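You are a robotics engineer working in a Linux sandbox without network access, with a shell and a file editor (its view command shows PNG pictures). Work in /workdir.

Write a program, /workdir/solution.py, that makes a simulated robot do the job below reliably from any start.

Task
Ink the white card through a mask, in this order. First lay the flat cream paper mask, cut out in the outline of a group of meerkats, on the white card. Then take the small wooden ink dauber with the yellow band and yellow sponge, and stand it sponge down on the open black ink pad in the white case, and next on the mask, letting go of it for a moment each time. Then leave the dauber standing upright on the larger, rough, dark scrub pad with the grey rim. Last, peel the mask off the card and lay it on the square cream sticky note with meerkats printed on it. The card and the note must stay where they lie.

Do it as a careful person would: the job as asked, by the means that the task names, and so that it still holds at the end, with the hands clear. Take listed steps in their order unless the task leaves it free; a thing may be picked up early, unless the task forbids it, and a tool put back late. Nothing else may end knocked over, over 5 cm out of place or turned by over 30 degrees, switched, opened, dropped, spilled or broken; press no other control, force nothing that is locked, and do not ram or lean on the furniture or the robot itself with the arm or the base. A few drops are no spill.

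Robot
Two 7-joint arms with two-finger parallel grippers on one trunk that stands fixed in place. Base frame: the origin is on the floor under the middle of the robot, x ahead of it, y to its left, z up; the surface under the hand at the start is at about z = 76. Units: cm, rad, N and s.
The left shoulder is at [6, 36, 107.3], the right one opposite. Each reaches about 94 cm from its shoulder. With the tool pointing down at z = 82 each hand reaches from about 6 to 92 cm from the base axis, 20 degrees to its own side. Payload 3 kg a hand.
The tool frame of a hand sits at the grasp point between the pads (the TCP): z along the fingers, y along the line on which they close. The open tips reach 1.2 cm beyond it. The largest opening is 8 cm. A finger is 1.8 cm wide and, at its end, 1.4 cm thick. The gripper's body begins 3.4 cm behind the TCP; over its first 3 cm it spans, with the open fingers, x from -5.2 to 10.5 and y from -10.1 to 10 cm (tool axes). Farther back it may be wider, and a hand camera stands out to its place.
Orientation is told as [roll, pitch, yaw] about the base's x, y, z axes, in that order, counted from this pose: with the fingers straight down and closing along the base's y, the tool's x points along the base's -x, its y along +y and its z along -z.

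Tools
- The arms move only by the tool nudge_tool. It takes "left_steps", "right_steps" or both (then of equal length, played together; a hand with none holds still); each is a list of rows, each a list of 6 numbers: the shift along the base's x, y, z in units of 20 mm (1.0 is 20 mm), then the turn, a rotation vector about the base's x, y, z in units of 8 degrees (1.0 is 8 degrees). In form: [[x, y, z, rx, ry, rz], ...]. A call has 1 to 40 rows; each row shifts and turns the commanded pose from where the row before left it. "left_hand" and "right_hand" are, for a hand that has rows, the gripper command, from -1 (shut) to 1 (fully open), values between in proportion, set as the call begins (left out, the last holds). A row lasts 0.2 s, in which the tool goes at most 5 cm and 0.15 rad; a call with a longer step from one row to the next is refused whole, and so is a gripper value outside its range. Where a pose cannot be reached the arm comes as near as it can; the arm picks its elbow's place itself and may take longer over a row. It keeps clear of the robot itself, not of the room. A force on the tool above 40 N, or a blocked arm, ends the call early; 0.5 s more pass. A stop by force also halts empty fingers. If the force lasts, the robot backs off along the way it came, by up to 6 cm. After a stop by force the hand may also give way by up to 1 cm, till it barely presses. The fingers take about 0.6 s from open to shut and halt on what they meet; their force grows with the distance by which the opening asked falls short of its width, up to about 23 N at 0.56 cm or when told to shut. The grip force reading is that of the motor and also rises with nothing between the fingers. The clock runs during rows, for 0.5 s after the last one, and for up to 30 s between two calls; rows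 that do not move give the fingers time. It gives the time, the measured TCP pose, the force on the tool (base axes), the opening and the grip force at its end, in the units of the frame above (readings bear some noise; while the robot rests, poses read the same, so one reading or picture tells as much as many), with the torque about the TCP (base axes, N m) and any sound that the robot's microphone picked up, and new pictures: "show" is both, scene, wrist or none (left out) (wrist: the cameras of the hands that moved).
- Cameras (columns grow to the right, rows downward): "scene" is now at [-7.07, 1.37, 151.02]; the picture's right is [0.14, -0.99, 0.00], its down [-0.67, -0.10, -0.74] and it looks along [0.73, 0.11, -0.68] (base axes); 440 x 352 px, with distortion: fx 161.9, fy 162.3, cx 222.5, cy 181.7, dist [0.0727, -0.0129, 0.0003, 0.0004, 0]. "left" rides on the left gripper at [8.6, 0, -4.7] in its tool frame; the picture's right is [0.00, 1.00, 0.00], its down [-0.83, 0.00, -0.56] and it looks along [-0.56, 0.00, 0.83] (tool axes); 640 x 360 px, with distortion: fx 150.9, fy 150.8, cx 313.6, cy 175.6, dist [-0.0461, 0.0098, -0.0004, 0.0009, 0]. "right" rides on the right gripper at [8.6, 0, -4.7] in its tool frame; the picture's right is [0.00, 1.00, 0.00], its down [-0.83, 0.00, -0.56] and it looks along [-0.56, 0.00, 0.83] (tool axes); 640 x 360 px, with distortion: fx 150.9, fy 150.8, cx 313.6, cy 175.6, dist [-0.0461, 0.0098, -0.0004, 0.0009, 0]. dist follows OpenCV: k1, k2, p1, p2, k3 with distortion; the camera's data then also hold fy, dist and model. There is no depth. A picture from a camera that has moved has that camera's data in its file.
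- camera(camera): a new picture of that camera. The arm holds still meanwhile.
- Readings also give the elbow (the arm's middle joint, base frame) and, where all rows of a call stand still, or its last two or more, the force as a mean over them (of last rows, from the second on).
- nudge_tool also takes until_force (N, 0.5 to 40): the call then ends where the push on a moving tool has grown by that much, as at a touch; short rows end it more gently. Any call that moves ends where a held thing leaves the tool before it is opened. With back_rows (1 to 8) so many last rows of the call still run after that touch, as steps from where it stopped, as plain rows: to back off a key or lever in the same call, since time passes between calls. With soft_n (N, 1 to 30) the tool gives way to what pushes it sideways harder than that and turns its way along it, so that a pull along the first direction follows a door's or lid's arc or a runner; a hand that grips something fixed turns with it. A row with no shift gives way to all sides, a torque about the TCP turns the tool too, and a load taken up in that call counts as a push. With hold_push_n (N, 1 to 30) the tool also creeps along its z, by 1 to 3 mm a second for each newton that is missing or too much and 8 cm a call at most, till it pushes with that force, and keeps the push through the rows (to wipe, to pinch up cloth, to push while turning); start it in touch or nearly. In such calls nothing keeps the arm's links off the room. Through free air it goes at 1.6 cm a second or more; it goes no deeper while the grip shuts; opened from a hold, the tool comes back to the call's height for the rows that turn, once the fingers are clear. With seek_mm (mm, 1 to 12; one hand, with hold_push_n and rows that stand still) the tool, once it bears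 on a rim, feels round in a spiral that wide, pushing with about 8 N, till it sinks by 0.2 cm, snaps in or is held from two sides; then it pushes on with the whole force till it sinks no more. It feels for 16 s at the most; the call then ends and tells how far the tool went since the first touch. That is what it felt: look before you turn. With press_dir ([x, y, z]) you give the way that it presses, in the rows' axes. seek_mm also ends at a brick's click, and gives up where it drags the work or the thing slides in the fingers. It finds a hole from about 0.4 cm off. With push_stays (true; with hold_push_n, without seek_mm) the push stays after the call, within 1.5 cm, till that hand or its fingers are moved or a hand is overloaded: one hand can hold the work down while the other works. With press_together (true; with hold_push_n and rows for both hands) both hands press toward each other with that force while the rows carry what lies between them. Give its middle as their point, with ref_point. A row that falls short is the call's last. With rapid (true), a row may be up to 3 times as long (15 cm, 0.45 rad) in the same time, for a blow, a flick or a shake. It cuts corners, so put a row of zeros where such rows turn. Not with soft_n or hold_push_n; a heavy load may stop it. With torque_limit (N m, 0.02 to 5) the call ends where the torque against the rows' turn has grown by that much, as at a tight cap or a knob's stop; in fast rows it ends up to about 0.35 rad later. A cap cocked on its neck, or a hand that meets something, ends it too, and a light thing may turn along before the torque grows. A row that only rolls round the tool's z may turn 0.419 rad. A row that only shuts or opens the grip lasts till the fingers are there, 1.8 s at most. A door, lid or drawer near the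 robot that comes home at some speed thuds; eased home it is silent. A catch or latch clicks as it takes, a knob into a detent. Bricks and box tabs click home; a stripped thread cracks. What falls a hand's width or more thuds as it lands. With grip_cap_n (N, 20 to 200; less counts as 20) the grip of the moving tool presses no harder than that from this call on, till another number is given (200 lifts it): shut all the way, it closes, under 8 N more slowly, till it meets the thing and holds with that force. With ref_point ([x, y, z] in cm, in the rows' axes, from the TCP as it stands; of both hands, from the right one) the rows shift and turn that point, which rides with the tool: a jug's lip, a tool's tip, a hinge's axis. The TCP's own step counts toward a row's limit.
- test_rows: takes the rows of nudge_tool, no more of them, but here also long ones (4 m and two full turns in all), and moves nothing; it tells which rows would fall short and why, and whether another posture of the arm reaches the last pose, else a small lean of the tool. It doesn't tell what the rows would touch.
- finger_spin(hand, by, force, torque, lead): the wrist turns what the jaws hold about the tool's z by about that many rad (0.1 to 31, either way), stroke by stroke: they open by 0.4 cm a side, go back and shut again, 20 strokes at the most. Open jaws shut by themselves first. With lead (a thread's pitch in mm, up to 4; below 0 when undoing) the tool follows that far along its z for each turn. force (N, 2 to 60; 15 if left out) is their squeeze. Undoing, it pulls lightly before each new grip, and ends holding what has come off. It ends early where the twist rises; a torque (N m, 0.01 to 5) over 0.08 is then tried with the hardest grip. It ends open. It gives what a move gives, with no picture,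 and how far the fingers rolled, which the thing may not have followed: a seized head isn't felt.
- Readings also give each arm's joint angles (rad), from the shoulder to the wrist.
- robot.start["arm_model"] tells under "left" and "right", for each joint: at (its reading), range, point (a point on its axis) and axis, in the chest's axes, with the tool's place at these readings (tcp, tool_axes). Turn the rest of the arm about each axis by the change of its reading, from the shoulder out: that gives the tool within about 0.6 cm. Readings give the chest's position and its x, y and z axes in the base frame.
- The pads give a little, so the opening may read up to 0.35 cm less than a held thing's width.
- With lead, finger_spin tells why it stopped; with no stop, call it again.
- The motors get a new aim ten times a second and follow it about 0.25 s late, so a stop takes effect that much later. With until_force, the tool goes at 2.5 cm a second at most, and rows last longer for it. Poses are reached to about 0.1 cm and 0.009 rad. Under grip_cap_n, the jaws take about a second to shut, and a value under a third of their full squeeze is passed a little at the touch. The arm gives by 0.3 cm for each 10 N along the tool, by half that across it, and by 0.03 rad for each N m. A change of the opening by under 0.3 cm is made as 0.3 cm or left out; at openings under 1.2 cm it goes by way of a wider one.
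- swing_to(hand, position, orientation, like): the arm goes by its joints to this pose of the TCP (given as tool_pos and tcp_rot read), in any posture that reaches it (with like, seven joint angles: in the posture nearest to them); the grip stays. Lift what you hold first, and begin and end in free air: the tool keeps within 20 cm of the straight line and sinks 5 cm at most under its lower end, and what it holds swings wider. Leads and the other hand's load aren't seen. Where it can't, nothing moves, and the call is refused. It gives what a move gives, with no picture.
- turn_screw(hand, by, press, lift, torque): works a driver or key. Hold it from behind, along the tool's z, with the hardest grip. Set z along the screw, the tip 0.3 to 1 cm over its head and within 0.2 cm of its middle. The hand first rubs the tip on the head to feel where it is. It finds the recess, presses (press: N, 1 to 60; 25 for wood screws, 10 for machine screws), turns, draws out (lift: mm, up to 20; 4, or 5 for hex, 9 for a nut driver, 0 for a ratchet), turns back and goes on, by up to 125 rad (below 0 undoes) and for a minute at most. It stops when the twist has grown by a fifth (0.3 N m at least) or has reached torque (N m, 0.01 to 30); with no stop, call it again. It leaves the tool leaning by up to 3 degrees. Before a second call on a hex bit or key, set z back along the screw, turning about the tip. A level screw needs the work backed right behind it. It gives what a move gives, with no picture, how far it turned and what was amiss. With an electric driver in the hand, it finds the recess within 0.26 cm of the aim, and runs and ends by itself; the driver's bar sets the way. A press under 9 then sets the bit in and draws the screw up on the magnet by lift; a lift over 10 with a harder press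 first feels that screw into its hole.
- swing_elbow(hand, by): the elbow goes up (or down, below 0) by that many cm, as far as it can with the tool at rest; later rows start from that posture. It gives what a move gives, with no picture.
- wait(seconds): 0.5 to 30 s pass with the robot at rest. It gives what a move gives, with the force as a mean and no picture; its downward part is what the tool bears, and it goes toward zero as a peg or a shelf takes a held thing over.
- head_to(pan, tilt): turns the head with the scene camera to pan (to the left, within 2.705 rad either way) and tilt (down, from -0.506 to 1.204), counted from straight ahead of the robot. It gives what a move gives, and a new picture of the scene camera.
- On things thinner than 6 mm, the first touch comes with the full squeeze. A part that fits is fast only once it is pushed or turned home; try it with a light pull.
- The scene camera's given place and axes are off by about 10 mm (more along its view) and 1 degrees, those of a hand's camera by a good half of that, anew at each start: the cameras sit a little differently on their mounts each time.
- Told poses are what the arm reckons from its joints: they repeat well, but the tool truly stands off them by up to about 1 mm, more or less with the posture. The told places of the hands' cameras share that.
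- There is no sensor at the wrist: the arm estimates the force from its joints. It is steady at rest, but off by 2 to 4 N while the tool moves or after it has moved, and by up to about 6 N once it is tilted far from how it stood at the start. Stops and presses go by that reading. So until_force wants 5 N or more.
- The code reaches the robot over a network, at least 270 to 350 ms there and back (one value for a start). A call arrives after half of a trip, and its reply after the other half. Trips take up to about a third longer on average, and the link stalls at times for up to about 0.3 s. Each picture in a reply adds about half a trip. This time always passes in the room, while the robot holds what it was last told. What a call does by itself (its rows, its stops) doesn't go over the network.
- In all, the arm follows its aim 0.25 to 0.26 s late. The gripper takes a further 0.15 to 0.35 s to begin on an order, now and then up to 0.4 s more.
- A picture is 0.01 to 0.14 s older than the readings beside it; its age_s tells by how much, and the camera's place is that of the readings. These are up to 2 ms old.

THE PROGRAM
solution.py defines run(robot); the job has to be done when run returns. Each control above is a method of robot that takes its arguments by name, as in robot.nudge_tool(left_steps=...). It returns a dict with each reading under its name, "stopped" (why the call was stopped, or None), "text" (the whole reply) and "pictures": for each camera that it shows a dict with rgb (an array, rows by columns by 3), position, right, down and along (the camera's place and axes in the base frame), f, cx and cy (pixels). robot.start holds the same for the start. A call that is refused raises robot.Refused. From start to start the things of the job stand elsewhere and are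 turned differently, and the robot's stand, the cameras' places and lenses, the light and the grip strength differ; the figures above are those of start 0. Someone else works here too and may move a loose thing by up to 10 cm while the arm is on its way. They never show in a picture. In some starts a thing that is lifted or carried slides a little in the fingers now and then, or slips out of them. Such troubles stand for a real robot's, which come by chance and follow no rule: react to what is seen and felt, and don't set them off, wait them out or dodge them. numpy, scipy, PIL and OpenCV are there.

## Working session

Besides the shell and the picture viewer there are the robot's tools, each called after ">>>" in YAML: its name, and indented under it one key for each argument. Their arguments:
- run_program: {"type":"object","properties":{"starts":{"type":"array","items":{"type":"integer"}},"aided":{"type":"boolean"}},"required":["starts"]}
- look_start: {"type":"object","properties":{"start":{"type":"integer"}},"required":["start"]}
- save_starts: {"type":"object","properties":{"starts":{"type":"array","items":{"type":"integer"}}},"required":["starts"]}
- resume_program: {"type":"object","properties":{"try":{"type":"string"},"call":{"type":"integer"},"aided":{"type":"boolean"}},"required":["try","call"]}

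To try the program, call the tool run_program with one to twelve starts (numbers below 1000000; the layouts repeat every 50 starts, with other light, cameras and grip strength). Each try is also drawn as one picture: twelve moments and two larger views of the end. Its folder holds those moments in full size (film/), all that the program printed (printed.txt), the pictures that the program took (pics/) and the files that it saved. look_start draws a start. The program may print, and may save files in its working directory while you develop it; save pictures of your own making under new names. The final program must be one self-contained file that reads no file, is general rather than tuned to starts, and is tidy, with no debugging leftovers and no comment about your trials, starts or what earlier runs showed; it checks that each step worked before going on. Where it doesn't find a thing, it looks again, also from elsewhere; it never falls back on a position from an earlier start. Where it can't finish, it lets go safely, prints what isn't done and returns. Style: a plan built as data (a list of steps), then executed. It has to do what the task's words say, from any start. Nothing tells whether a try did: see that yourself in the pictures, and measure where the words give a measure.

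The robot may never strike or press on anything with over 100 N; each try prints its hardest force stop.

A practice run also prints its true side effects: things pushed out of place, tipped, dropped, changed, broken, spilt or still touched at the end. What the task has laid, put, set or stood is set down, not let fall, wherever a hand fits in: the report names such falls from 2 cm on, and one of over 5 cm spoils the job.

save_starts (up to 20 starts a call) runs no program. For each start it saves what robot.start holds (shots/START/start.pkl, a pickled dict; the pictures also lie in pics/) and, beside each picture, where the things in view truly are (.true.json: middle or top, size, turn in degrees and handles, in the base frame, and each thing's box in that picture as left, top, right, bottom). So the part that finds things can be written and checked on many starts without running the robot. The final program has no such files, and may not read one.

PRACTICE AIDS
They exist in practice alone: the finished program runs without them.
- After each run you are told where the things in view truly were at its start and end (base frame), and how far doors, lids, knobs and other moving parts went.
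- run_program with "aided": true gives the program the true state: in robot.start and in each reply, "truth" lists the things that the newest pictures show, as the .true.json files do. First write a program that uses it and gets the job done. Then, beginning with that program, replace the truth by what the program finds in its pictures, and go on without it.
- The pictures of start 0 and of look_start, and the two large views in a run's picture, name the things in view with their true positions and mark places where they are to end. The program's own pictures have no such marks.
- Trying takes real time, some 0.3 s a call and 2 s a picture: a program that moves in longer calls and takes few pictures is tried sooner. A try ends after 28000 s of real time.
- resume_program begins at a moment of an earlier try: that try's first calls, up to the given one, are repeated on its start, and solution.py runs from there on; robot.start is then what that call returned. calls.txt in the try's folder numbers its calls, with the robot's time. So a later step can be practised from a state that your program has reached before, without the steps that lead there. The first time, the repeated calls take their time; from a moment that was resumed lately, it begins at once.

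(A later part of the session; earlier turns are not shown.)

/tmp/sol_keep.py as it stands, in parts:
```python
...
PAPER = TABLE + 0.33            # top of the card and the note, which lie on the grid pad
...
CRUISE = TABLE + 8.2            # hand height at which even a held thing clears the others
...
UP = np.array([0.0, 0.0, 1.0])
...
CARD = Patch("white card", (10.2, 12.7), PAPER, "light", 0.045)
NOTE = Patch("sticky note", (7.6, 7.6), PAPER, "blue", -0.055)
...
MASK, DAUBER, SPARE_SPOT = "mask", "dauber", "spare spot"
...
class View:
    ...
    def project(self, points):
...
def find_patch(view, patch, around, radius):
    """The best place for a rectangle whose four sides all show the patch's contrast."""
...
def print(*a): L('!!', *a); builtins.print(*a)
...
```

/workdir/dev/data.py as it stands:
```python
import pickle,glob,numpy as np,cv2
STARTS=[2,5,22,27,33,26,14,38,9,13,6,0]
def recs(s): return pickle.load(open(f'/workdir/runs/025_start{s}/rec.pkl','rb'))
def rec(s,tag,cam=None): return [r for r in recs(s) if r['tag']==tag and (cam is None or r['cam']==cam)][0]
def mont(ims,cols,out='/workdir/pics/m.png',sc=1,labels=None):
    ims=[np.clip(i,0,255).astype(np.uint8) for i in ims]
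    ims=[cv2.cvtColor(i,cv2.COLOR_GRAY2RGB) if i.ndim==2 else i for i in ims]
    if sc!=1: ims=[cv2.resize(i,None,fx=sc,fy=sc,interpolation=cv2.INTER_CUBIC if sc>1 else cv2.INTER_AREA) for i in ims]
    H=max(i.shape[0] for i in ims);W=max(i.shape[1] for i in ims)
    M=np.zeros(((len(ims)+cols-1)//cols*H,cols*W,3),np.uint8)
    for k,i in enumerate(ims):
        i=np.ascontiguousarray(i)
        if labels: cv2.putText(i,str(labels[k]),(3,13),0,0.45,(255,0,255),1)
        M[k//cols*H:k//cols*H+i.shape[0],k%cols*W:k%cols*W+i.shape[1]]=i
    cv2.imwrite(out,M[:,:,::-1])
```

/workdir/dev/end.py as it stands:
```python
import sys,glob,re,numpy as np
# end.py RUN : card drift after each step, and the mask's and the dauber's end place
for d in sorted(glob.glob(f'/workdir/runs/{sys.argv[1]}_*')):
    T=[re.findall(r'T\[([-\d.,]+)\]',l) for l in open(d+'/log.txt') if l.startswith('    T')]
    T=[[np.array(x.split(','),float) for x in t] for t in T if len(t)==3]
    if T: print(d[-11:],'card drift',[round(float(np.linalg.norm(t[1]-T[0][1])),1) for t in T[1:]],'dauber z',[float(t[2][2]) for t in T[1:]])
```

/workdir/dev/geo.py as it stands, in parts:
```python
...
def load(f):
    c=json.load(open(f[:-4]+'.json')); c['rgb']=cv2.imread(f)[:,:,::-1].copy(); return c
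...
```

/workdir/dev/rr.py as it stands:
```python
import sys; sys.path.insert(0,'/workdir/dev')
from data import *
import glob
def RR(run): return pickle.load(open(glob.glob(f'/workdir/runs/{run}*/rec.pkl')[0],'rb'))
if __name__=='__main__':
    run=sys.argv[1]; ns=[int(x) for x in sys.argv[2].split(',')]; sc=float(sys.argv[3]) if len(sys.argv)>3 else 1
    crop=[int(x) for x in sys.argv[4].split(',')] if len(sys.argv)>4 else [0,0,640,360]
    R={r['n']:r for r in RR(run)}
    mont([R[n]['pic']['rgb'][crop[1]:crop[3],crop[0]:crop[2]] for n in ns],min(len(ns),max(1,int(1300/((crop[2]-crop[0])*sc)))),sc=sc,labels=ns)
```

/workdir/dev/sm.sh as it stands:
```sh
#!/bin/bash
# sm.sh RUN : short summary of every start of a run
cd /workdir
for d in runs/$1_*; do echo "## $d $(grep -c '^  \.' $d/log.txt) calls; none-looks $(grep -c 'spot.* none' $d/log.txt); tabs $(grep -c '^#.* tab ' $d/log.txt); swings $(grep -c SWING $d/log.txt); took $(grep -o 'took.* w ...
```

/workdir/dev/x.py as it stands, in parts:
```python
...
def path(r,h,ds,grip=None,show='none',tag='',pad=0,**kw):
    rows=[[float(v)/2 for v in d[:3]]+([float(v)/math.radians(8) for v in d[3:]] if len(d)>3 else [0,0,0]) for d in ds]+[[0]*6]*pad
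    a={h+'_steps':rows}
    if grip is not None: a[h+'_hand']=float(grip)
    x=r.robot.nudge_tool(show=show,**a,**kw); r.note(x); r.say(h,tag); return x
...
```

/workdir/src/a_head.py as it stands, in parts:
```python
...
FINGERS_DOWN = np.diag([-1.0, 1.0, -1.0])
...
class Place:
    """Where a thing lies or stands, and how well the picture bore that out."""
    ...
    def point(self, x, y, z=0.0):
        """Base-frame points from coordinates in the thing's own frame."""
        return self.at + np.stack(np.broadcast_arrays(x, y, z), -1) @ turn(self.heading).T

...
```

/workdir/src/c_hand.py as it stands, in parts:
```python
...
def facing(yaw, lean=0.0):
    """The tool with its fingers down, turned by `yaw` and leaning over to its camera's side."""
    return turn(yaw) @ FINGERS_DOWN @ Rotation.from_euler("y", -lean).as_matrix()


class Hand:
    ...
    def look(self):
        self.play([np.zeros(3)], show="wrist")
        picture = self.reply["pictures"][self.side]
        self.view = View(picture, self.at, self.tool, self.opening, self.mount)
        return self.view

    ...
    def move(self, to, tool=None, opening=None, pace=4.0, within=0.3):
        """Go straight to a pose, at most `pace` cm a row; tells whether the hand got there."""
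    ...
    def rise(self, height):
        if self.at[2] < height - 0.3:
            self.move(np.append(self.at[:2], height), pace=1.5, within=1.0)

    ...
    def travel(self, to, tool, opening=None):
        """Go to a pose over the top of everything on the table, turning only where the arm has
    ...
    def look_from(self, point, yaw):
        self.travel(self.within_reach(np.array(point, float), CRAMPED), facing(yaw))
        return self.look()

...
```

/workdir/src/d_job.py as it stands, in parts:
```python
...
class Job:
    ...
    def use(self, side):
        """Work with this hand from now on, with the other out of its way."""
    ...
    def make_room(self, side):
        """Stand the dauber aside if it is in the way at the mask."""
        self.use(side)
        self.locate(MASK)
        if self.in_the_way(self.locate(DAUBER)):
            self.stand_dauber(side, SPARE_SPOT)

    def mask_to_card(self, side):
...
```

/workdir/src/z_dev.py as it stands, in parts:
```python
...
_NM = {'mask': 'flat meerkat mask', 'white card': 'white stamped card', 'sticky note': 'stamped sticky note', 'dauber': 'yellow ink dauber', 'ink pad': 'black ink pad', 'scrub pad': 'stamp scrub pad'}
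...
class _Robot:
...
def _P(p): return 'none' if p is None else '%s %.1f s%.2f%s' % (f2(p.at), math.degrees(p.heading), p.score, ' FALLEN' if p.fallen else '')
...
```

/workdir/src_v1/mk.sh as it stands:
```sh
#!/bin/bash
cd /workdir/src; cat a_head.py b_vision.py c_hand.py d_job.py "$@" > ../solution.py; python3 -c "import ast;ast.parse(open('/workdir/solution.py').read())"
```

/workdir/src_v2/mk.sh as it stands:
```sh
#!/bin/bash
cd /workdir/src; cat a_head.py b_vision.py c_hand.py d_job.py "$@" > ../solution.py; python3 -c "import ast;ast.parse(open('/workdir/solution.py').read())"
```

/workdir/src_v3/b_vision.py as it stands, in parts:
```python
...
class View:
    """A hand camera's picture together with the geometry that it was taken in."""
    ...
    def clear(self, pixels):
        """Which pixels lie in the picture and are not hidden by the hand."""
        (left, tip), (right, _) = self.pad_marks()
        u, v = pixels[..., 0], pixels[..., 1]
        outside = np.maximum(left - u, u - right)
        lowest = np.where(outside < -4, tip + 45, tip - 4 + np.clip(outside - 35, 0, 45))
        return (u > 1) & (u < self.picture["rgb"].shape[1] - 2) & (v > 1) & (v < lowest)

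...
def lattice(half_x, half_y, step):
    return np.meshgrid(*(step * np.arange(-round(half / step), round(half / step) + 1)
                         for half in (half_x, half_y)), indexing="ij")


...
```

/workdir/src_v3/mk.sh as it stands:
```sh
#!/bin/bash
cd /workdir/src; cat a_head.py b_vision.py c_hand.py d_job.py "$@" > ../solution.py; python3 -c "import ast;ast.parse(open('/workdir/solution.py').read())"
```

```bash
cd /workdir; dev/sm.sh 055 | grep '^##'; python3 dev/end.py 055; grep 'spot white' runs/055_start58/log.txt | head -14; python3 dev/rr.py 055_start58 $(grep 'spot white' runs/055_start58/log.txt | head -4 | cut -d' ' -f1 | tr -d '#' | paste -sd,)
```

```text
## runs/055_start51 185 calls; none-looks 4; tabs 1; swings 0; took w0.04 w0.11 ; blot 0.22
## runs/055_start54 219 calls; none-looks 4; tabs 1; swings 0; took w0.10 w0.14 ; blot 0.32
## runs/055_start55 186 calls; none-looks 0; tabs 1; swings 0; took w0.08 w0.11 ; blot 0.15
## runs/055_start56 217 calls; none-looks 3; tabs 1; swings 0; took w0.07 w0.12 ; blot 0.21
## runs/055_start57 215 calls; none-looks 5; tabs 1; swings 4; took w0.04 w0.11 ; blot 0.20
## runs/055_start58 215 calls; none-looks 86; tabs 0; swings 0; took ; blot -1.00
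## runs/055_start59 223 calls; none-looks 2; tabs 1; swings 0; took w0.09 w0.12 ; blot 0.27
## runs/055_start60 403 calls; none-looks 27; tabs 1; swings 7; took w0.11 w0.13 ; blot 0.21
055_start51 card drift [0.3, 0.3, 0.3, 0.3, 0.3] dauber z [78.5, 81.1, 78.9, 79.9, 79.9]
055_start54 card drift [0.4, 0.4, 0.4, 0.4, 0.4] dauber z [78.5, 81.1, 78.9, 79.9, 79.9]
055_start55 card drift [0.3, 0.3, 0.3, 0.3, 0.2] dauber z [78.5, 81.1, 78.9, 79.9, 79.9]
055_start56 card drift [0.3, 0.3, 0.3, 0.3, 0.4] dauber z [78.5, 81.1, 78.9, 79.9, 79.9]
055_start57 card drift [0.4, 0.4, 0.4, 0.4, 0.4] dauber z [78.5, 81.1, 78.9, 79.9, 79.9]
055_start58 card drift [0.0] dauber z [78.5]
055_start59 card drift [0.4, 0.4, 0.5, 0.4, 0.4] dauber z [78.5, 81.1, 78.9, 79.9, 79.9]
055_start60 card drift [0.2, 0.2, 0.2, 0.2, 0.3] dauber z [78.5, 81.1, 78.9, 79.9, 79.9]
#42 spot white card none T[55.9,5.6,76.3][5
#44 spot white card none T[55.9,5.6,76.3][5
#46 spot white card none T[55.9,5.6,76.3][5
#48 spot white card none T[55.9,5.6,76.3][5
#50 spot white card none T[55.9,5.6,76.3][5
#52 spot white card none T[55.9,5.6,76.3][5
#54 spot white card none T[55.9,5.6,76.3][5
#56 spot white card none T[55.9,5.6,76.3][5
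#58 spot white card none T[55.9,5.6,76.3][5
#60 spot white card none T[55.9,5.6,76.3][5
#62 spot white card none T[55.9,5.6,76.3][5
#64 spot white card none T[55.9,5.6,76.3][5
#66 spot white card none T[55.9,5.6,76.3][5
#68 spot white card none T[55.9,5.6,76.3][5
```

View /workdir/pics/m.png

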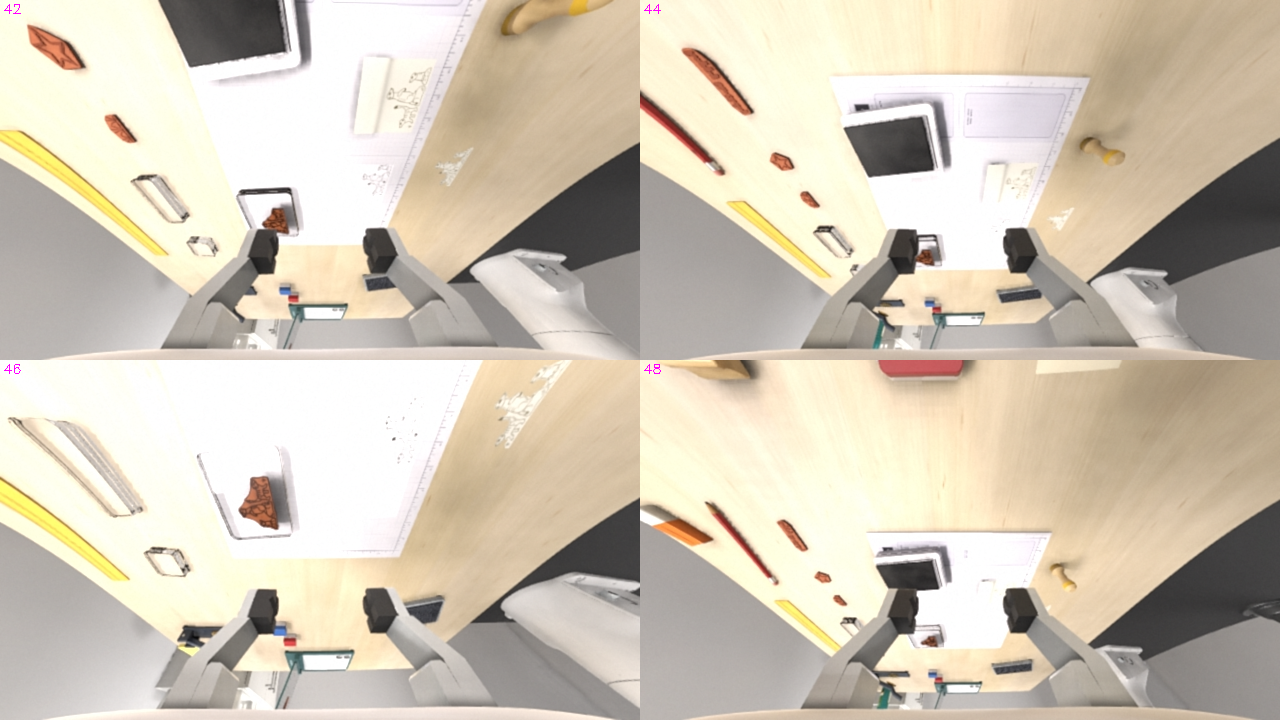

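```bash
cd /workdir; ls shots | tr '\n' ' '; cat dev/data.py; ls runs/055_start58/pics | head -5; python3 - <<'E'
import sys; sys.path.insert(0,'/workdir/dev')
from rr import *
R=RR('055_start58')
print([(r['n'],r['tcp'].round(0).tolist()) for r in R[:28]])
E
```

```text
0 1 10 11 12 13 14 15 16 17 18 19 2 20 21 22 23 24 25 26 27 28 29 3 30 31 32 33 34 35 36 37 38 39 4 5 6 7 8 9 import pickle,glob,numpy as np,cv2
STARTS=[2,5,22,27,33,26,14,38,9,13,6,0]
def recs(s): return pickle.load(open(f'/workdir/runs/025_start{s}/rec.pkl','rb'))
def rec(s,tag,cam=None): return [r for r in recs(s) if r['tag']==tag and (cam is None or r['cam']==cam)][0]
def mont(ims,cols,out='/workdir/pics/m.png',sc=1,labels=None):
    ims=[np.clip(i,0,255).astype(np.uint8) for i in ims]
    ims=[cv2.cvtColor(i,cv2.COLOR_GRAY2RGB) if i.ndim==2 else i for i in ims]
    if sc!=1: ims=[cv2.resize(i,None,fx=sc,fy=sc,interpolation=cv2.INTER_CUBIC if sc>1 else cv2.INTER_AREA) for i in ims]
    H=max(i.shape[0] for i in ims);W=max(i.shape[1] for i in ims)
    M=np.zeros(((len(ims)+cols-1)//cols*H,cols*W,3),np.uint8)
    for k,i in enumerate(ims):
        i=np.ascontiguousarray(i)
        if labels: cv2.putText(i,str(labels[k]),(3,13),0,0.45,(255,0,255),1)
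        M[k//cols*H:k//cols*H+i.shape[0],k%cols*W:k%cols*W+i.shape[1]]=i
    cv2.imwrite(out,M[:,:,::-1])
000_left.json
000_left.png
000_right.json
000_right.png
000_scene.json
[(4, [32.0, -12.0, 88.0]), (6, [32.0, -12.0, 88.0]), (8, [32.0, -12.0, 88.0]), (10, [62.0, -16.0, 100.0]), (12, [38.0, -22.0, 100.0]), (14, [41.0, 3.0, 88.0]), (16, [62.0, -16.0, 100.0]), (18, [38.0, -22.0, 100.0]), (20, [31.0, -10.0, 84.0]), (22, [44.0, -13.0, 87.0]), (24, [31.0, -10.0, 84.0]), (39, [44.0, -16.0, 84.0]), (42, [62.0, -4.0, 91.0]), (44, [62.0, -16.0, 91.0]), (46, [62.0, 10.0, 91.0]), (48, [62.0, -28.0, 91.0]), (50, [48.0, -4.0, 91.0]), (52, [48.0, -16.0, 91.0]), (54, [48.0, 10.0, 91.0]), (56, [48.0, -28.0, 91.0]), (58, [74.0, -4.0, 91.0]), (60, [74.0, -16.0, 91.0]), (62, [71.0, 8.0, 91.0]), (64, [74.0, -28.0, 91.0]), (66, [62.0, -4.0, 91.0]), (68, [62.0, -16.0, 91.0]), (70, [62.0, 10.0, 91.0]), (72, [62.0, -28.0, 91.0])]
```

>>> save_starts:
  starts: [58,108,158,208,100,101,102,103,104,105,106,107,109,110,111,112,113,114,115,116]

```text
shots/58: start.pkl, pics/000_scene.true.json, pics/000_right.true.json, pics/000_left.true.json
shots/108: start.pkl, pics/000_scene.true.json, pics/000_right.true.json, pics/000_left.true.json
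shots/158: start.pkl, pics/000_scene.true.json, pics/000_right.true.json, pics/000_left.true.json
shots/208: start.pkl, pics/000_scene.true.json, pics/000_right.true.json, pics/000_left.true.json
shots/100: start.pkl, pics/000_scene.true.json, pics/000_right.true.json, pics/000_left.true.json
shots/101: start.pkl, pics/000_scene.true.json, pics/000_right.true.json, pics/000_left.true.json
shots/102: start.pkl, pics/000_scene.true.json, pics/000_right.true.json, pics/000_left.true.json
shots/103: start.pkl, pics/000_scene.true.json, pics/000_right.true.json, pics/000_left.true.json
shots/104: start.pkl, pics/000_scene.true.json, pics/000_right.true.json, pics/000_left.true.json
shots/105: start.pkl, pics/000_scene.true.json, pics/000_right.true.json, pics/000_left.true.json
shots/106: start.pkl, pics/000_scene.true.json, pics/000_right.true.json, pics/000_left.true.json
shots/107: start.pkl, pics/000_scene.true.json, pics/000_right.true.json, pics/000_left.true.json
shots/109: start.pkl, pics/000_scene.true.json, pics/000_right.true.json, pics/000_left.true.json
shots/110: start.pkl, pics/000_scene.true.json, pics/000_right.true.json, pics/000_left.true.json
shots/111: start.pkl, pics/000_scene.true.json, pics/000_right.true.json, pics/000_left.true.json
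shots/112: start.pkl, pics/000_scene.true.json, pics/000_right.true.json, pics/000_left.true.json
shots/113: start.pkl, pics/000_scene.true.json, pics/000_right.true.json, pics/000_left.true.json
shots/114: start.pkl, pics/000_scene.true.json, pics/000_right.true.json, pics/000_left.true.json
shots/115: start.pkl, pics/000_scene.true.json, pics/000_right.true.json, pics/000_left.true.json
shots/116: start.pkl, pics/000_scene.true.json, pics/000_right.true.json, pics/000_left.true.json
```

```bash
cd /workdir; cat > dev/expo.py <<'E'
import pickle,glob,json,os,numpy as np,cv2
rows=[]
for s in sorted(map(int,os.listdir('/workdir/shots'))):
    st=pickle.load(open(f'/workdir/shots/{s}/start.pkl','rb'))
    o=[]
    for c in ('scene','left','right'):
        im=st['pictures'][c]['rgb'].astype(float)
        g=im.min(2)
        o.append('%s p99.7=%3.0f sat=%4.1f%%'%(c[0],np.percentile(g,99.7),100*(g>=251).mean()))
    rows.append((s,o))
for s,o in rows:
    if any(float(x.split('sat=')[1][:-1])>0.3 for x in o): print(s,' | '.join(o))
print(len(rows))
E
python3 dev/expo.py; python3 - <<'E'
import sys; sys.path.insert(0,'/workdir/dev')
from rr import *
st=pickle.load(open('/workdir/shots/58/start.pkl','rb'))
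R={r['n']:r for r in RR('055_start58')}
mont([st['pictures']['left']['rgb'],st['pictures']['scene']['rgb'],R[14]['pic']['rgb'],R[54]['pic']['rgb']],2,labels=['left','scene',14,54])
E
```

```text
1 s p99.7=255 sat= 0.6% | l p99.7=230 sat= 0.0% | r p99.7=255 sat= 2.5%
2 s p99.7=225 sat= 0.0% | l p99.7=226 sat= 0.0% | r p99.7=255 sat= 3.4%
4 s p99.7=255 sat= 1.3% | l p99.7=231 sat= 0.0% | r p99.7=248 sat= 0.1%
8 s p99.7=254 sat= 0.6% | l p99.7=237 sat= 0.0% | r p99.7=229 sat= 0.0%
9 s p99.7=254 sat= 0.8% | l p99.7=249 sat= 0.1% | r p99.7=225 sat= 0.0%
10 s p99.7=254 sat= 0.6% | l p99.7=241 sat= 0.0% | r p99.7=232 sat= 0.0%
11 s p99.7=255 sat= 1.2% | l p99.7=242 sat= 0.0% | r p99.7=251 sat= 0.3%
12 s p99.7=230 sat= 0.0% | l p99.7=246 sat= 0.0% | r p99.7=255 sat= 1.6%
13 s p99.7=255 sat= 0.9% | l p99.7=238 sat= 0.1% | r p99.7=228 sat= 0.0%
14 s p99.7=148 sat= 0.0% | l p99.7=255 sat= 2.0% | r p99.7=255 sat= 2.8%
15 s p99.7=239 sat= 0.0% | l p99.7=207 sat= 0.0% | r p99.7=254 sat= 0.9%
16 s p99.7=255 sat= 2.0% | l p99.7=236 sat= 0.0% | r p99.7=210 sat= 0.0%
18 s p99.7=254 sat= 1.1% | l p99.7=255 sat= 2.1% | r p99.7=254 sat= 1.3%
19 s p99.7=255 sat= 8.5% | l p99.7=245 sat= 0.0% | r p99.7=229 sat= 0.0%
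21 s p99.7=255 sat= 1.1% | l p99.7=230 sat= 0.0% | r p99.7=235 sat= 0.0%
22 s p99.7=236 sat= 0.0% | l p99.7=235 sat= 0.0% | r p99.7=255 sat= 6.4%
27 s p99.7=255 sat= 0.8% | l p99.7=242 sat= 0.0% | r p99.7=255 sat= 3.7%
28 s p99.7=255 sat= 1.1% | l p99.7=252 sat= 0.5% | r p99.7=243 sat= 0.0%
31 s p99.7=250 sat= 0.3% | l p99.7=255 sat= 0.9% | r p99.7=238 sat= 0.0%
32 s p99.7=255 sat= 2.3% | l p99.7=232 sat= 0.1% | r p99.7=222 sat= 0.0%
34 s p99.7=254 sat= 0.7% | l p99.7=221 sat= 0.0% | r p99.7=251 sat= 0.4%
35 s p99.7=255 sat= 2.8% | l p99.7=241 sat= 0.0% | r p99.7=231 sat= 0.0%
37 s p99.7=255 sat= 0.6% | l p99.7=246 sat= 0.0% | r p99.7=242 sat= 0.0%
38 s p99.7=255 sat= 0.7% | l p99.7=253 sat= 0.6% | r p99.7=255 sat= 1.8%
58 s p99.7=235 sat= 0.0% | l p99.7=225 sat= 0.0% | r p99.7=255 sat= 4.9%
100 s p99.7=255 sat= 3.9% | l p99.7=247 sat= 0.0% | r p99.7=254 sat= 0.9%
101 s p99.7=255 sat= 0.5% | l p99.7=240 sat= 0.0% | r p99.7=252 sat= 0.8%
102 s p99.7=255 sat= 1.3% | l p99.7=239 sat= 0.0% | r p99.7=255 sat= 4.4%
104 s p99.7=238 sat= 0.0% | l p99.7=254 sat= 1.0% | r p99.7=240 sat= 0.0%
106 s p99.7=254 sat= 0.7% | l p99.7=223 sat= 0.0% | r p99.7=251 sat= 0.4%
108 s p99.7=243 sat= 0.0% | l p99.7=247 sat= 0.0% | r p99.7=252 sat= 0.4%
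109 s p99.7=252 sat= 0.5% | l p99.7=254 sat= 1.1% | r p99.7=244 sat= 0.0%
110 s p99.7=254 sat= 0.8% | l p99.7=183 sat= 0.0% | r p99.7=232 sat= 0.0%
111 s p99.7=241 sat= 0.0% | l p99.7=255 sat= 1.8% | r p99.7=239 sat= 0.0%
112 s p99.7=255 sat= 0.8% | l p99.7=225 sat= 0.0% | r p99.7=224 sat= 0.0%
114 s p99.7=250 sat= 0.3% | l p99.7=224 sat= 0.0% | r p99.7=255 sat=12.3%
115 s p99.7=234 sat= 0.0% | l p99.7=248 sat= 0.1% | r p99.7=255 sat= 2.4%
116 s p99.7=219 sat= 0.0% | l p99.7=255 sat= 5.8% | r p99.7=255 sat= 1.9%
60
```

View /workdir/pics/m.png

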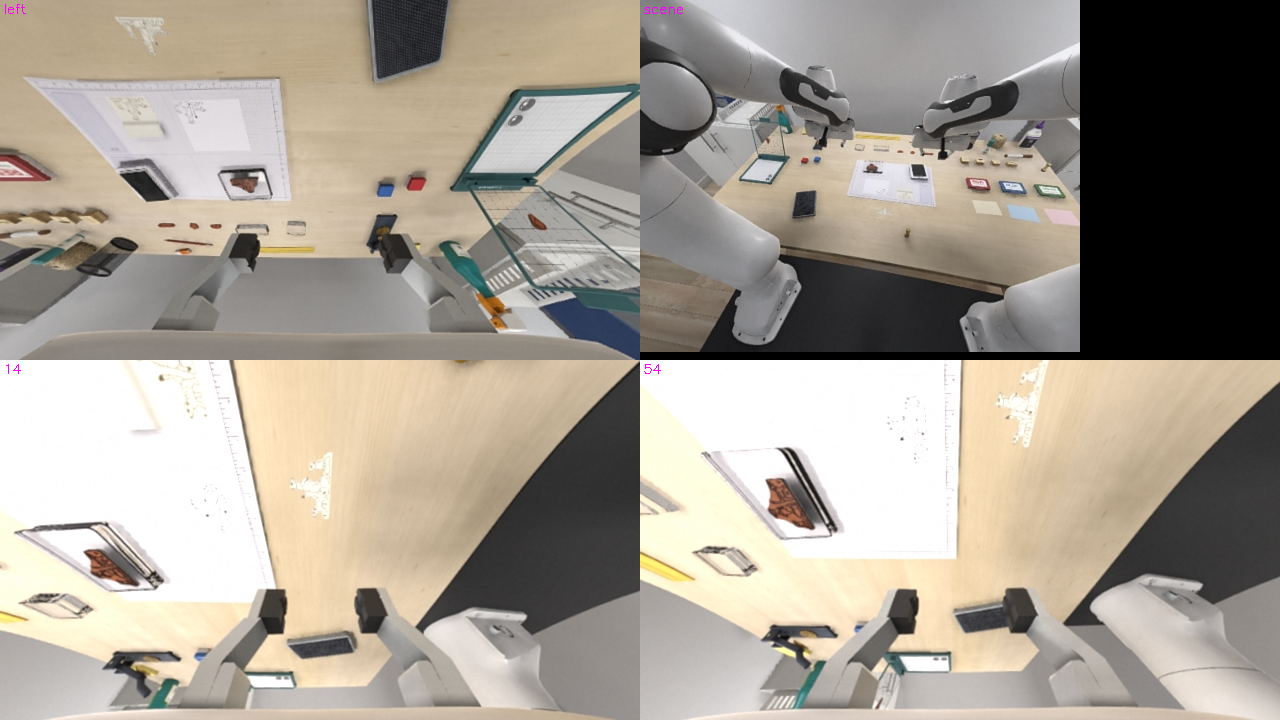

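```bash
cd /workdir; python3 - <<'E'
import sys; sys.path.insert(0,'/workdir/dev')
from rr import *
for run in ('055_start58','055_start55','055_start51'):
    R=RR(run); print(run)
    for r in R[2:20]:
        im=r['pic']['rgb'].astype(float)
        print('  ',r['n'],r['cam'],r['tcp'].round(0),'mean %.0f lin %.3f med %.0f centre %.0f sat %.0f%% body %.0f'%(im.mean(),((im/255)**2.2).mean(),np.median(im),im[90:270,160:480].mean(),100*(im.min(2)>250).mean(), im[352:,280:360].mean()))
    if run!='055_start58': break
E
```

```text
055_start58
   8 right [ 32. -12.  88.] mean 206 lin 0.658 med 214 centre 216 sat 3% body 145
   10 right [ 62. -16. 100.] mean 215 lin 0.726 med 229 centre 220 sat 18% body 194
   12 right [ 38. -22. 100.] mean 197 lin 0.602 med 203 centre 212 sat 5% body 142
   14 right [41.  3. 88.] mean 186 lin 0.579 med 197 centre 204 sat 20% body 192
   16 right [ 62. -16. 100.] mean 223 lin 0.780 med 244 centre 225 sat 24% body 207
   18 right [ 38. -22. 100.] mean 194 lin 0.580 med 199 centre 209 sat 4% body 139
   20 right [ 31. -10.  84.] mean 176 lin 0.546 med 196 centre 183 sat 13% body 191
   22 right [ 44. -13.  87.] mean 187 lin 0.585 med 198 centre 212 sat 17% body 198
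   24 right [ 31. -10.  84.] mean 173 lin 0.526 med 191 centre 179 sat 12% body 186
   39 right [ 44. -16.  84.] mean 179 lin 0.526 med 182 centre 199 sat 8% body 175
   42 right [62. -4. 91.] mean 197 lin 0.625 med 206 centre 223 sat 13% body 214
   44 right [ 62. -16.  91.] mean 190 lin 0.581 med 195 centre 206 sat 7% body 191
   46 right [62. 10. 91.] mean 210 lin 0.697 med 218 centre 219 sat 20% body 226
   48 right [ 62. -28.  91.] mean 189 lin 0.575 med 190 centre 214 sat 4% body 189
   50 right [48. -4. 91.] mean 187 lin 0.586 med 198 centre 214 sat 18% body 206
   52 right [ 48. -16.  91.] mean 191 lin 0.604 med 202 centre 211 sat 12% body 205
   54 right [48. 10. 91.] mean 191 lin 0.600 med 201 centre 202 sat 19% body 209
   56 right [ 48. -28.  91.] mean 175 lin 0.507 med 180 centre 196 sat 3% body 179
055_start55
   8 right [ 32. -12.  88.] mean 170 lin 0.462 med 179 centre 209 sat 2% body 116
   10 right [ 62. -16. 100.] mean 171 lin 0.454 med 173 centre 196 sat 1% body 121
   12 right [46. -2. 87.] mean 137 lin 0.317 med 139 centre 149 sat 0% body 125
   14 right [ 62. -16. 100.] mean 179 lin 0.504 med 182 centre 206 sat 4% body 127
   16 right [ 50. -24.  85.] mean 166 lin 0.457 med 164 centre 189 sat 1% body 142
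   19 right [62. -4. 91.] mean 163 lin 0.434 med 158 centre 181 sat 1% body 145
   21 right [61.  4. 88.] mean 152 lin 0.366 med 147 centre 156 sat 0% body 136
   23 right [46. -2. 88.] mean 138 lin 0.323 med 140 centre 150 sat 0% body 126
   27 right [47. -6. 80.] mean 143 lin 0.320 med 139 centre 145 sat 0% body 123
   33 right [47. -5. 80.] mean 149 lin 0.352 med 146 centre 151 sat 0% body 129
   42 right [45. -6. 84.] mean 128 lin 0.268 med 129 centre 137 sat 0% body 116
   45 right [61.  3. 88.] mean 138 lin 0.297 med 133 centre 144 sat 0% body 123
   55 right [60.  2. 88.] mean 147 lin 0.342 med 142 centre 153 sat 0% body 129
   57 right [ 62. -16. 100.] mean 179 lin 0.503 med 182 centre 205 sat 4% body 128
   59 right [ 74. -18.  90.] mean 184 lin 0.544 med 182 centre 203 sat 3% body 159
   61 right [ 51. -23.  84.] mean 173 lin 0.499 med 171 centre 197 sat 6% body 149
   69 right [ 75. -18.  90.] mean 176 lin 0.495 med 174 centre 193 sat 1% body 151
   78 right [ 75. -21.  87.] mean 193 lin 0.596 med 193 centre 208 sat 4% body 166
```

```bash
cd /workdir; cat > /tmp/p.py <<'E'
def run(robot):
    robot = _Robot(robot)
    try:
        job = Job(robot); job.use('right'); h = job.hand
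        def shot(p, yaw, lean, k=1):
            h.travel(np.array(p, float), facing(yaw, lean))
            for i in range(k):
                v = h.look(); im = v.picture['rgb']
                c = v.project(np.array([[58.5, 8, PAPER], [63, 0, PAPER]])).astype(int)
                print(_n[0], p, round(yaw, 1), lean, 'mean %.0f' % im.mean(), [im[y-2:y+3, x-2:x+3].mean((0, 1)).round().tolist() for x, y in c if 3 < x < 636 and 3 < y < 356], _P(find_patch(v, CARD, np.array([56, 5, 76.]), 10)))
                if k > 1: robot.wait(seconds=2)
        Y = math.pi / 2
        shot((56, 8.6, 87.8), Y, 0, 3)
        shot((56, 12, 84.5), Y, -0.6, 3)
        shot((56, 12, 89), Y, -0.6)
        shot((56, 6, 84.5), Y, -0.3)
        shot((56, 9, 82), Y, 0)
        shot((59, 5.6, 84.5), 0, 0)
        shot((60, 5.6, 84.5), 0, -0.5)
        shot((53, 5.6, 84.5), math.pi, 0)
        shot((56, 8.6, 87.8), Y, 0)
    finally: pickle.dump(_rec, open('rec.pkl', 'wb'))
E
cd src; ./mk.sh z_dev.py /tmp/p.py
```

```text
(no output)
```

>>> run_program:
  starts: [58]
  aided: true

```text
start 58: the program ran to its end; ended at 80 s after 39 calls; force stops 0; side effects: none; picture: runs/057_start58/film.png
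truly, at the start (base frame, cm): flat meerkat mask middle [41.4, 0.0, 76.0], its own corners [[40.0, 3.4, 76.0], [40.0, -3.4, 76.0], [43.9, -1.2, 76.0], [44.1, -0.1, 76.0]], 100% lying open; white stamped card middle [55.9, 5.6, 76.3], its own corners [[50.8, 11.9, 76.3], [50.8, -0.8, 76.3], [61.0, -0.8, 76.3], [61.0, 11.9, 76.3]], 100% lying open; yellow ink dauber middle [31.1, -10.2, 78.5], turned -76.0 degrees; black ink pad middle [69.3, -16.2, 77.7], turned -84.0 degrees; stamp scrub pad middle [39.8, 38.3, 76.7], turned 17.0 degrees; stamped sticky note middle [53.8, -9.3, 76.5], its own corners [[50.0, -5.5, 76.3], [50.0, -13.1, 76.3], [57.6, -13.0, 76.8], [57.5, -5.4, 76.8]], 100% lying open; ink pad lid middle [69.3, -16.2, 76.7], turned -84.0 degrees; grid paper pad middle [61.7, -2.1, 76.1], turned -90.0 degrees; meerkat stamp middle [69.1, 9.4, 78.3], turned -87.0 degrees; large acrylic block middle [69.8, 8.9, 77.1], turned -86.0 degrees; blue cap middle [71.0, 43.0, 77.6], turned -90.0 degrees; blue ink cube middle [71.0, 43.0, 76.8], turned -90.0 degrees; red cap middle [69.0, 50.0, 77.6], turned -90.0 degrees; lid of the red ink pad middle [64.7, -45.0, 77.7], turned to -0.0 degrees (shut 0.0, open 170.0); red ink cube middle [69.0, 50.0, 76.8], turned -90.0 degrees; red ink pad middle [65.0, -45.0, 76.7], turned -90.0 degrees
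truly, at the end (base frame, cm): flat meerkat mask middle [41.4, 0.0, 76.0], its own corners [[40.0, 3.4, 76.0], [40.0, -3.4, 76.0], [43.9, -1.2, 76.0], [44.1, -0.1, 76.0]], 100% lying open; white stamped card middle [55.9, 5.6, 76.3], its own corners [[50.8, 11.9, 76.3], [50.8, -0.8, 76.3], [61.0, -0.8, 76.3], [61.0, 11.9, 76.3]], 100% lying open; yellow ink dauber middle [31.1, -10.2, 78.5], turned -76.0 degrees; black ink pad middle [69.3, -16.2, 77.7], turned -84.0 degrees; stamp scrub pad middle [39.8, 38.3, 76.7], turned 17.0 degrees; stamped sticky note middle [53.8, -9.3, 76.5], its own corners [[50.0, -5.5, 76.3], [50.0, -13.1, 76.3], [57.6, -13.0, 76.8], [57.5, -5.4, 76.8]], 100% lying open; meerkat stamp middle [69.1, 9.4, 78.3], turned -87.0 degrees; grid paper pad middle [61.7, -2.1, 76.1], turned -90.0 degrees; large acrylic block middle [69.8, 8.9, 77.1], turned -86.0 degrees; ink pad lid middle [69.3, -16.2, 76.7], turned -84.0 degrees; long acrylic block middle [88.0, 6.0, 76.8], turned -87.0 degrees; small acrylic block middle [87.0, 20.0, 76.8], turned -95.0 degrees; disc magnet middle [51.3, 63.6, 77.4], turned -90.0 degrees; disc magnet middle [54.0, 63.6, 77.4], turned -90.0 degrees; grass cling stamp middle [87.6, -6.0, 76.2], turned -84.0 degrees; blue cap middle [71.0, 43.0, 77.6], turned -90.0 degrees
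truly, parts that move: lid of the red ink pad turns from 0 (shut) to 170 (open) degrees: -0 at the start, -0 to -0 on the way, -0 at the end
10 (56, 8.6, 87.8) 1.6 0 mean 188 [[255.0, 255.0, 255.0], [255.0, 251.0, 254.0]] [56.60,5.40,76.33] -0.0 s0.36
12 (56, 8.6, 87.8) 1.6 0 mean 180 [[255.0, 249.0, 250.0], [246.0, 238.0, 241.0]] [55.81,5.40,76.33] -1.0 s0.63
14 (56, 8.6, 87.8) 1.6 0 mean 204 [[255.0, 255.0, 255.0], [254.0, 255.0, 255.0]] [54.34,13.03,76.33] -1.0 s0.20
17 (56, 12, 84.5) 1.6 -0.6 mean 227 [[255.0, 255.0, 255.0], [255.0, 255.0, 255.0]] [47.01,3.54,76.33] 80.0 s0.17
19 (56, 12, 84.5) 1.6 -0.6 mean 211 [[254.0, 254.0, 254.0], [255.0, 255.0, 255.0]] [46.63,4.99,76.33] -11.0 s0.22
21 (56, 12, 84.5) 1.6 -0.6 mean 222 [[255.0, 255.0, 255.0], [255.0, 255.0, 255.0]] [46.92,3.66,76.33] 78.0 s0.19
24 (56, 12, 89) 1.6 -0.6 mean 210 [[255.0, 255.0, 255.0], [255.0, 255.0, 254.0]] [47.12,3.30,76.33] 76.0 s0.14
26 (56, 6, 84.5) 1.6 -0.3 mean 215 [[255.0, 255.0, 255.0], [255.0, 255.0, 255.0]] [47.45,-0.05,76.33] 3.0 s0.21
29 (56, 9, 82) 1.6 0 mean 188 [[221.0, 215.0, 216.0], [249.0, 241.0, 244.0]] [55.82,5.41,76.33] -3.0 s0.57
32 (59, 5.6, 84.5) 0 0 mean 216 [[255.0, 255.0, 255.0], [255.0, 255.0, 255.0]] [58.00,14.40,76.33] -90.0 s0.22
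34 (60, 5.6, 84.5) 0 -0.5 mean 212 [[255.0, 254.0, 254.0], [99.0, 94.0, 90.0]] [59.60,13.00,76.33] -0.0 s0.23
37 (53, 5.6, 84.5) 3.1 0 mean 203 [[255.0, 255.0, 255.0], [255.0, 254.0, 255.0]] [56.12,11.20,76.33] -3.0 s0.26
39 (56, 8.6, 87.8) 1.6 0 mean 185 [[255.0, 255.0, 255.0], [254.0, 246.0, 249.0]] [55.81,5.41,76.33] -2.0 s0.48
```

>>> save_starts:
  starts: [117,118,119,120,121,122,123,124,125,126,127,128,129,130,131,132,133,134,135,136]

```text
shots/117: start.pkl, pics/000_scene.true.json, pics/000_right.true.json, pics/000_left.true.json
shots/118: start.pkl, pics/000_scene.true.json, pics/000_right.true.json, pics/000_left.true.json
shots/119: start.pkl, pics/000_scene.true.json, pics/000_right.true.json, pics/000_left.true.json
shots/120: start.pkl, pics/000_scene.true.json, pics/000_right.true.json, pics/000_left.true.json
shots/121: start.pkl, pics/000_scene.true.json, pics/000_right.true.json, pics/000_left.true.json
shots/122: start.pkl, pics/000_scene.true.json, pics/000_right.true.json, pics/000_left.true.json
shots/123: start.pkl, pics/000_scene.true.json, pics/000_right.true.json, pics/000_left.true.json
shots/124: start.pkl, pics/000_scene.true.json, pics/000_right.true.json, pics/000_left.true.json
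shots/125: start.pkl, pics/000_scene.true.json, pics/000_right.true.json, pics/000_left.true.json
shots/126: start.pkl, pics/000_scene.true.json, pics/000_right.true.json, pics/000_left.true.json
shots/127: start.pkl, pics/000_scene.true.json, pics/000_right.true.json, pics/000_left.true.json
shots/128: start.pkl, pics/000_scene.true.json, pics/000_right.true.json, pics/000_left.true.json
shots/129: start.pkl, pics/000_scene.true.json, pics/000_right.true.json, pics/000_left.true.json
shots/130: start.pkl, pics/000_scene.true.json, pics/000_right.true.json, pics/000_left.true.json
shots/131: start.pkl, pics/000_scene.true.json, pics/000_right.true.json, pics/000_left.true.json
shots/132: start.pkl, pics/000_scene.true.json, pics/000_right.true.json, pics/000_left.true.json
shots/133: start.pkl, pics/000_scene.true.json, pics/000_right.true.json, pics/000_left.true.json
shots/134: start.pkl, pics/000_scene.true.json, pics/000_right.true.json, pics/000_left.true.json
shots/135: start.pkl, pics/000_scene.true.json, pics/000_right.true.json, pics/000_left.true.json
shots/136: start.pkl, pics/000_scene.true.json, pics/000_right.true.json, pics/000_left.true.json
```

>>> save_starts:
  starts: [150,151,152,153,154,155,156,157,159,160,161,162,163,164,165,166,167,168,169,170]

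```text
shots/150: start.pkl, pics/000_scene.true.json, pics/000_right.true.json, pics/000_left.true.json
shots/151: start.pkl, pics/000_scene.true.json, pics/000_right.true.json, pics/000_left.true.json
shots/152: start.pkl, pics/000_scene.true.json, pics/000_right.true.json, pics/000_left.true.json
shots/153: start.pkl, pics/000_scene.true.json, pics/000_right.true.json, pics/000_left.true.json
shots/154: start.pkl, pics/000_scene.true.json, pics/000_right.true.json, pics/000_left.true.json
shots/155: start.pkl, pics/000_scene.true.json, pics/000_right.true.json, pics/000_left.true.json
shots/156: start.pkl, pics/000_scene.true.json, pics/000_right.true.json, pics/000_left.true.json
shots/157: start.pkl, pics/000_scene.true.json, pics/000_right.true.json, pics/000_left.true.json
shots/159: start.pkl, pics/000_scene.true.json, pics/000_right.true.json, pics/000_left.true.json
shots/160: start.pkl, pics/000_scene.true.json, pics/000_right.true.json, pics/000_left.true.json
shots/161: start.pkl, pics/000_scene.true.json, pics/000_right.true.json, pics/000_left.true.json
shots/162: start.pkl, pics/000_scene.true.json, pics/000_right.true.json, pics/000_left.true.json
shots/163: start.pkl, pics/000_scene.true.json, pics/000_right.true.json, pics/000_left.true.json
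shots/164: start.pkl, pics/000_scene.true.json, pics/000_right.true.json, pics/000_left.true.json
shots/165: start.pkl, pics/000_scene.true.json, pics/000_right.true.json, pics/000_left.true.json
shots/166: start.pkl, pics/000_scene.true.json, pics/000_right.true.json, pics/000_left.true.json
shots/167: start.pkl, pics/000_scene.true.json, pics/000_right.true.json, pics/000_left.true.json
shots/168: start.pkl, pics/000_scene.true.json, pics/000_right.true.json, pics/000_left.true.json
shots/169: start.pkl, pics/000_scene.true.json, pics/000_right.true.json, pics/000_left.true.json
shots/170: start.pkl, pics/000_scene.true.json, pics/000_right.true.json, pics/000_left.true.json
```

>>> save_starts:
  starts: [171,172,173,174,175,176,177,178,179,180,181,182,183,184,185,186,187,188,189,200]

```text
shots/171: start.pkl, pics/000_scene.true.json, pics/000_right.true.json, pics/000_left.true.json
shots/172: start.pkl, pics/000_scene.true.json, pics/000_right.true.json, pics/000_left.true.json
shots/173: start.pkl, pics/000_scene.true.json, pics/000_right.true.json, pics/000_left.true.json
shots/174: start.pkl, pics/000_scene.true.json, pics/000_right.true.json, pics/000_left.true.json
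shots/175: start.pkl, pics/000_scene.true.json, pics/000_right.true.json, pics/000_left.true.json
shots/176: start.pkl, pics/000_scene.true.json, pics/000_right.true.json, pics/000_left.true.json
shots/177: start.pkl, pics/000_scene.true.json, pics/000_right.true.json, pics/000_left.true.json
shots/178: start.pkl, pics/000_scene.true.json, pics/000_right.true.json, pics/000_left.true.json
shots/179: start.pkl, pics/000_scene.true.json, pics/000_right.true.json, pics/000_left.true.json
shots/180: start.pkl, pics/000_scene.true.json, pics/000_right.true.json, pics/000_left.true.json
shots/181: start.pkl, pics/000_scene.true.json, pics/000_right.true.json, pics/000_left.true.json
shots/182: start.pkl, pics/000_scene.true.json, pics/000_right.true.json, pics/000_left.true.json
shots/183: start.pkl, pics/000_scene.true.json, pics/000_right.true.json, pics/000_left.true.json
shots/184: start.pkl, pics/000_scene.true.json, pics/000_right.true.json, pics/000_left.true.json
shots/185: start.pkl, pics/000_scene.true.json, pics/000_right.true.json, pics/000_left.true.json
shots/186: start.pkl, pics/000_scene.true.json, pics/000_right.true.json, pics/000_left.true.json
shots/187: start.pkl, pics/000_scene.true.json, pics/000_right.true.json, pics/000_left.true.json
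shots/188: start.pkl, pics/000_scene.true.json, pics/000_right.true.json, pics/000_left.true.json
shots/189: start.pkl, pics/000_scene.true.json, pics/000_right.true.json, pics/000_left.true.json
shots/200: start.pkl, pics/000_scene.true.json, pics/000_right.true.json, pics/000_left.true.json
```

```bash
cd /workdir; cat > dev/expo.py <<'E'
import pickle,glob,json,os,numpy as np,cv2,sys
src=open('/workdir/src/a_head.py').read()+open('/workdir/src/b_vision.py').read()
exec(src)
rows=[]
for s in sorted(map(int,os.listdir('/workdir/shots'))):
    st=pickle.load(open(f'/workdir/shots/{s}/start.pkl','rb'))
    T={}
    for f in glob.glob(f'/workdir/shots/{s}/pics/*.true.json'):
        j=json.load(open(f)); j=j.get('things',j) if isinstance(j,dict) else j
        for t in j: T[t['name']]=t
    card=np.array(T['white stamped card']['centre']) if 'white stamped card' in T else None
    if card is None: continue
    for c in ('left','right'):
        tcp=np.array(st[c+'_tool_pos']); tool=Rotation.from_euler('xyz',st[c+'_tcp_rot']).as_matrix()@FINGERS_DOWN
        v=View(st['pictures'][c],tcp,tool,8,None)
        P=Place(np.array([card[0],card[1],76])).point(*lattice(12,45,0.5)).reshape(-1,3)
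        P=P[(P[:,1]>card[1]+16)|(P[:,1]<card[1]-32)]
        px=v.project(P); ok=v.clear(px); px=px[ok].astype(int)
        im=st['pictures'][c]['rgb'][px[:,1],px[:,0]].astype(float)
        w=im[(im[:,0]>1.12*im[:,2])&(im[:,1]>1.05*im[:,2])]
        if len(w)>200: rows.append((np.percentile(w[:,2],85),s,c,np.percentile(w,85,axis=0).round()))
rows.sort(key=lambda r:-r[0])
print(len(rows)); print(np.percentile([r[0] for r in rows],[0,5,25,50,75,90,95,100]))
for r in rows[:22]+rows[-8:]: print(r[1],r[2],r[3],end='; ')
print([ (r[1],r[2],r[0]) for r in rows if r[1] in (58,2,22,14)])
E
python3 dev/expo.py
```

```text
240
[140.   148.   161.   171.   179.   189.   197.05 223.  ]
117 left [255. 255. 223.]; 114 right [255. 247. 216.]; 162 left [255. 246. 214.]; 135 left [248. 239. 208.]; 22 right [253. 236. 205.]; 102 right [255. 242. 205.]; 150 left [245. 232. 204.]; 116 left [246. 232. 202.]; 184 left [249. 233. 200.]; 127 left [255. 237. 199.]; 130 right [253. 230. 199.]; 176 right [246. 229. 198.]; 116 right [223. 221. 197.]; 183 right [245. 227. 197.]; 177 left [250. 229. 196.]; 2 right [237. 225. 195.]; 101 right [224. 214. 193.]; 38 right [232. 219. 192.]; 122 right [238. 220. 192.]; 167 right [247. 224. 192.]; 171 right [242. 224. 192.]; 27 right [236. 222. 190.]; 118 right [181. 168. 144.]; 15 left [186. 170. 143.]; 151 right [176. 163. 143.]; 110 left [165. 159. 142.]; 136 right [179. 165. 142.]; 5 right [182. 165. 140.]; 131 left [197. 174. 140.]; 179 left [190. 169. 140.]; [(22, 'right', np.float64(205.0)), (2, 'right', np.float64(195.0)), (14, 'right', np.float64(187.0)), (58, 'right', np.float64(186.0)), (14, 'left', np.float64(180.0)), (22, 'left', np.float64(166.0)), (2, 'left', np.float64(163.0)), (58, 'left', np.float64(158.0))]
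```

```bash
cd /workdir; cat > /tmp/p.py <<'E'
def run(robot):
    robot = _Robot(robot)
    try:
        job = Job(robot); job.use('right'); h = job.hand
        _loc = Job.locate
        def tp(name): return Place(np.array([*_truth[_NM[name]]['centre'][:2], PAPER]))
        def locate(s, name):
            if name in (CARD.name, NOTE.name) or (name == MASK and getattr(s, 'laid', 0)):
                h.look_from((55, 0, 90), h.yaw); s.seen[name] = tp(name); return s.seen[name]
            return _loc(s, name)
        Job.locate = locate
        _put = Job.put_mask
        def put(s, g): _put(s, g); s.laid = 1
        Job.put_mask = put
        def series(tag, p):
            for above in (11.5, 8.2, 6.5, 5, 3.5):
                for beyond in (0, 3, 6):
                    to = Place(p.at, h.yaw).point(beyond, 0, above)
                    h.move(to, facing(h.yaw), 4.8); h.look(); _rec[-1]['tag'] = (tag, above, beyond)
            h.rise(CRUISE + 3)
        job.make_room('right')
        c = job.locate(CARD.name); h.travel(c.at + 11 * UP, facing(h.yaw)); series('card', c)
        job.mask_to_card('right')
        h.rise(CRUISE + 3); series('mask', tp('mask'))
        c = job.locate(NOTE.name); h.travel(c.at + 11 * UP, facing(h.yaw)); series('note', c)
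    finally: pickle.dump(_rec, open('rec.pkl', 'wb'))
E
cd src; ./mk.sh z_dev.py /tmp/p.py
```

```text
(no output)
```

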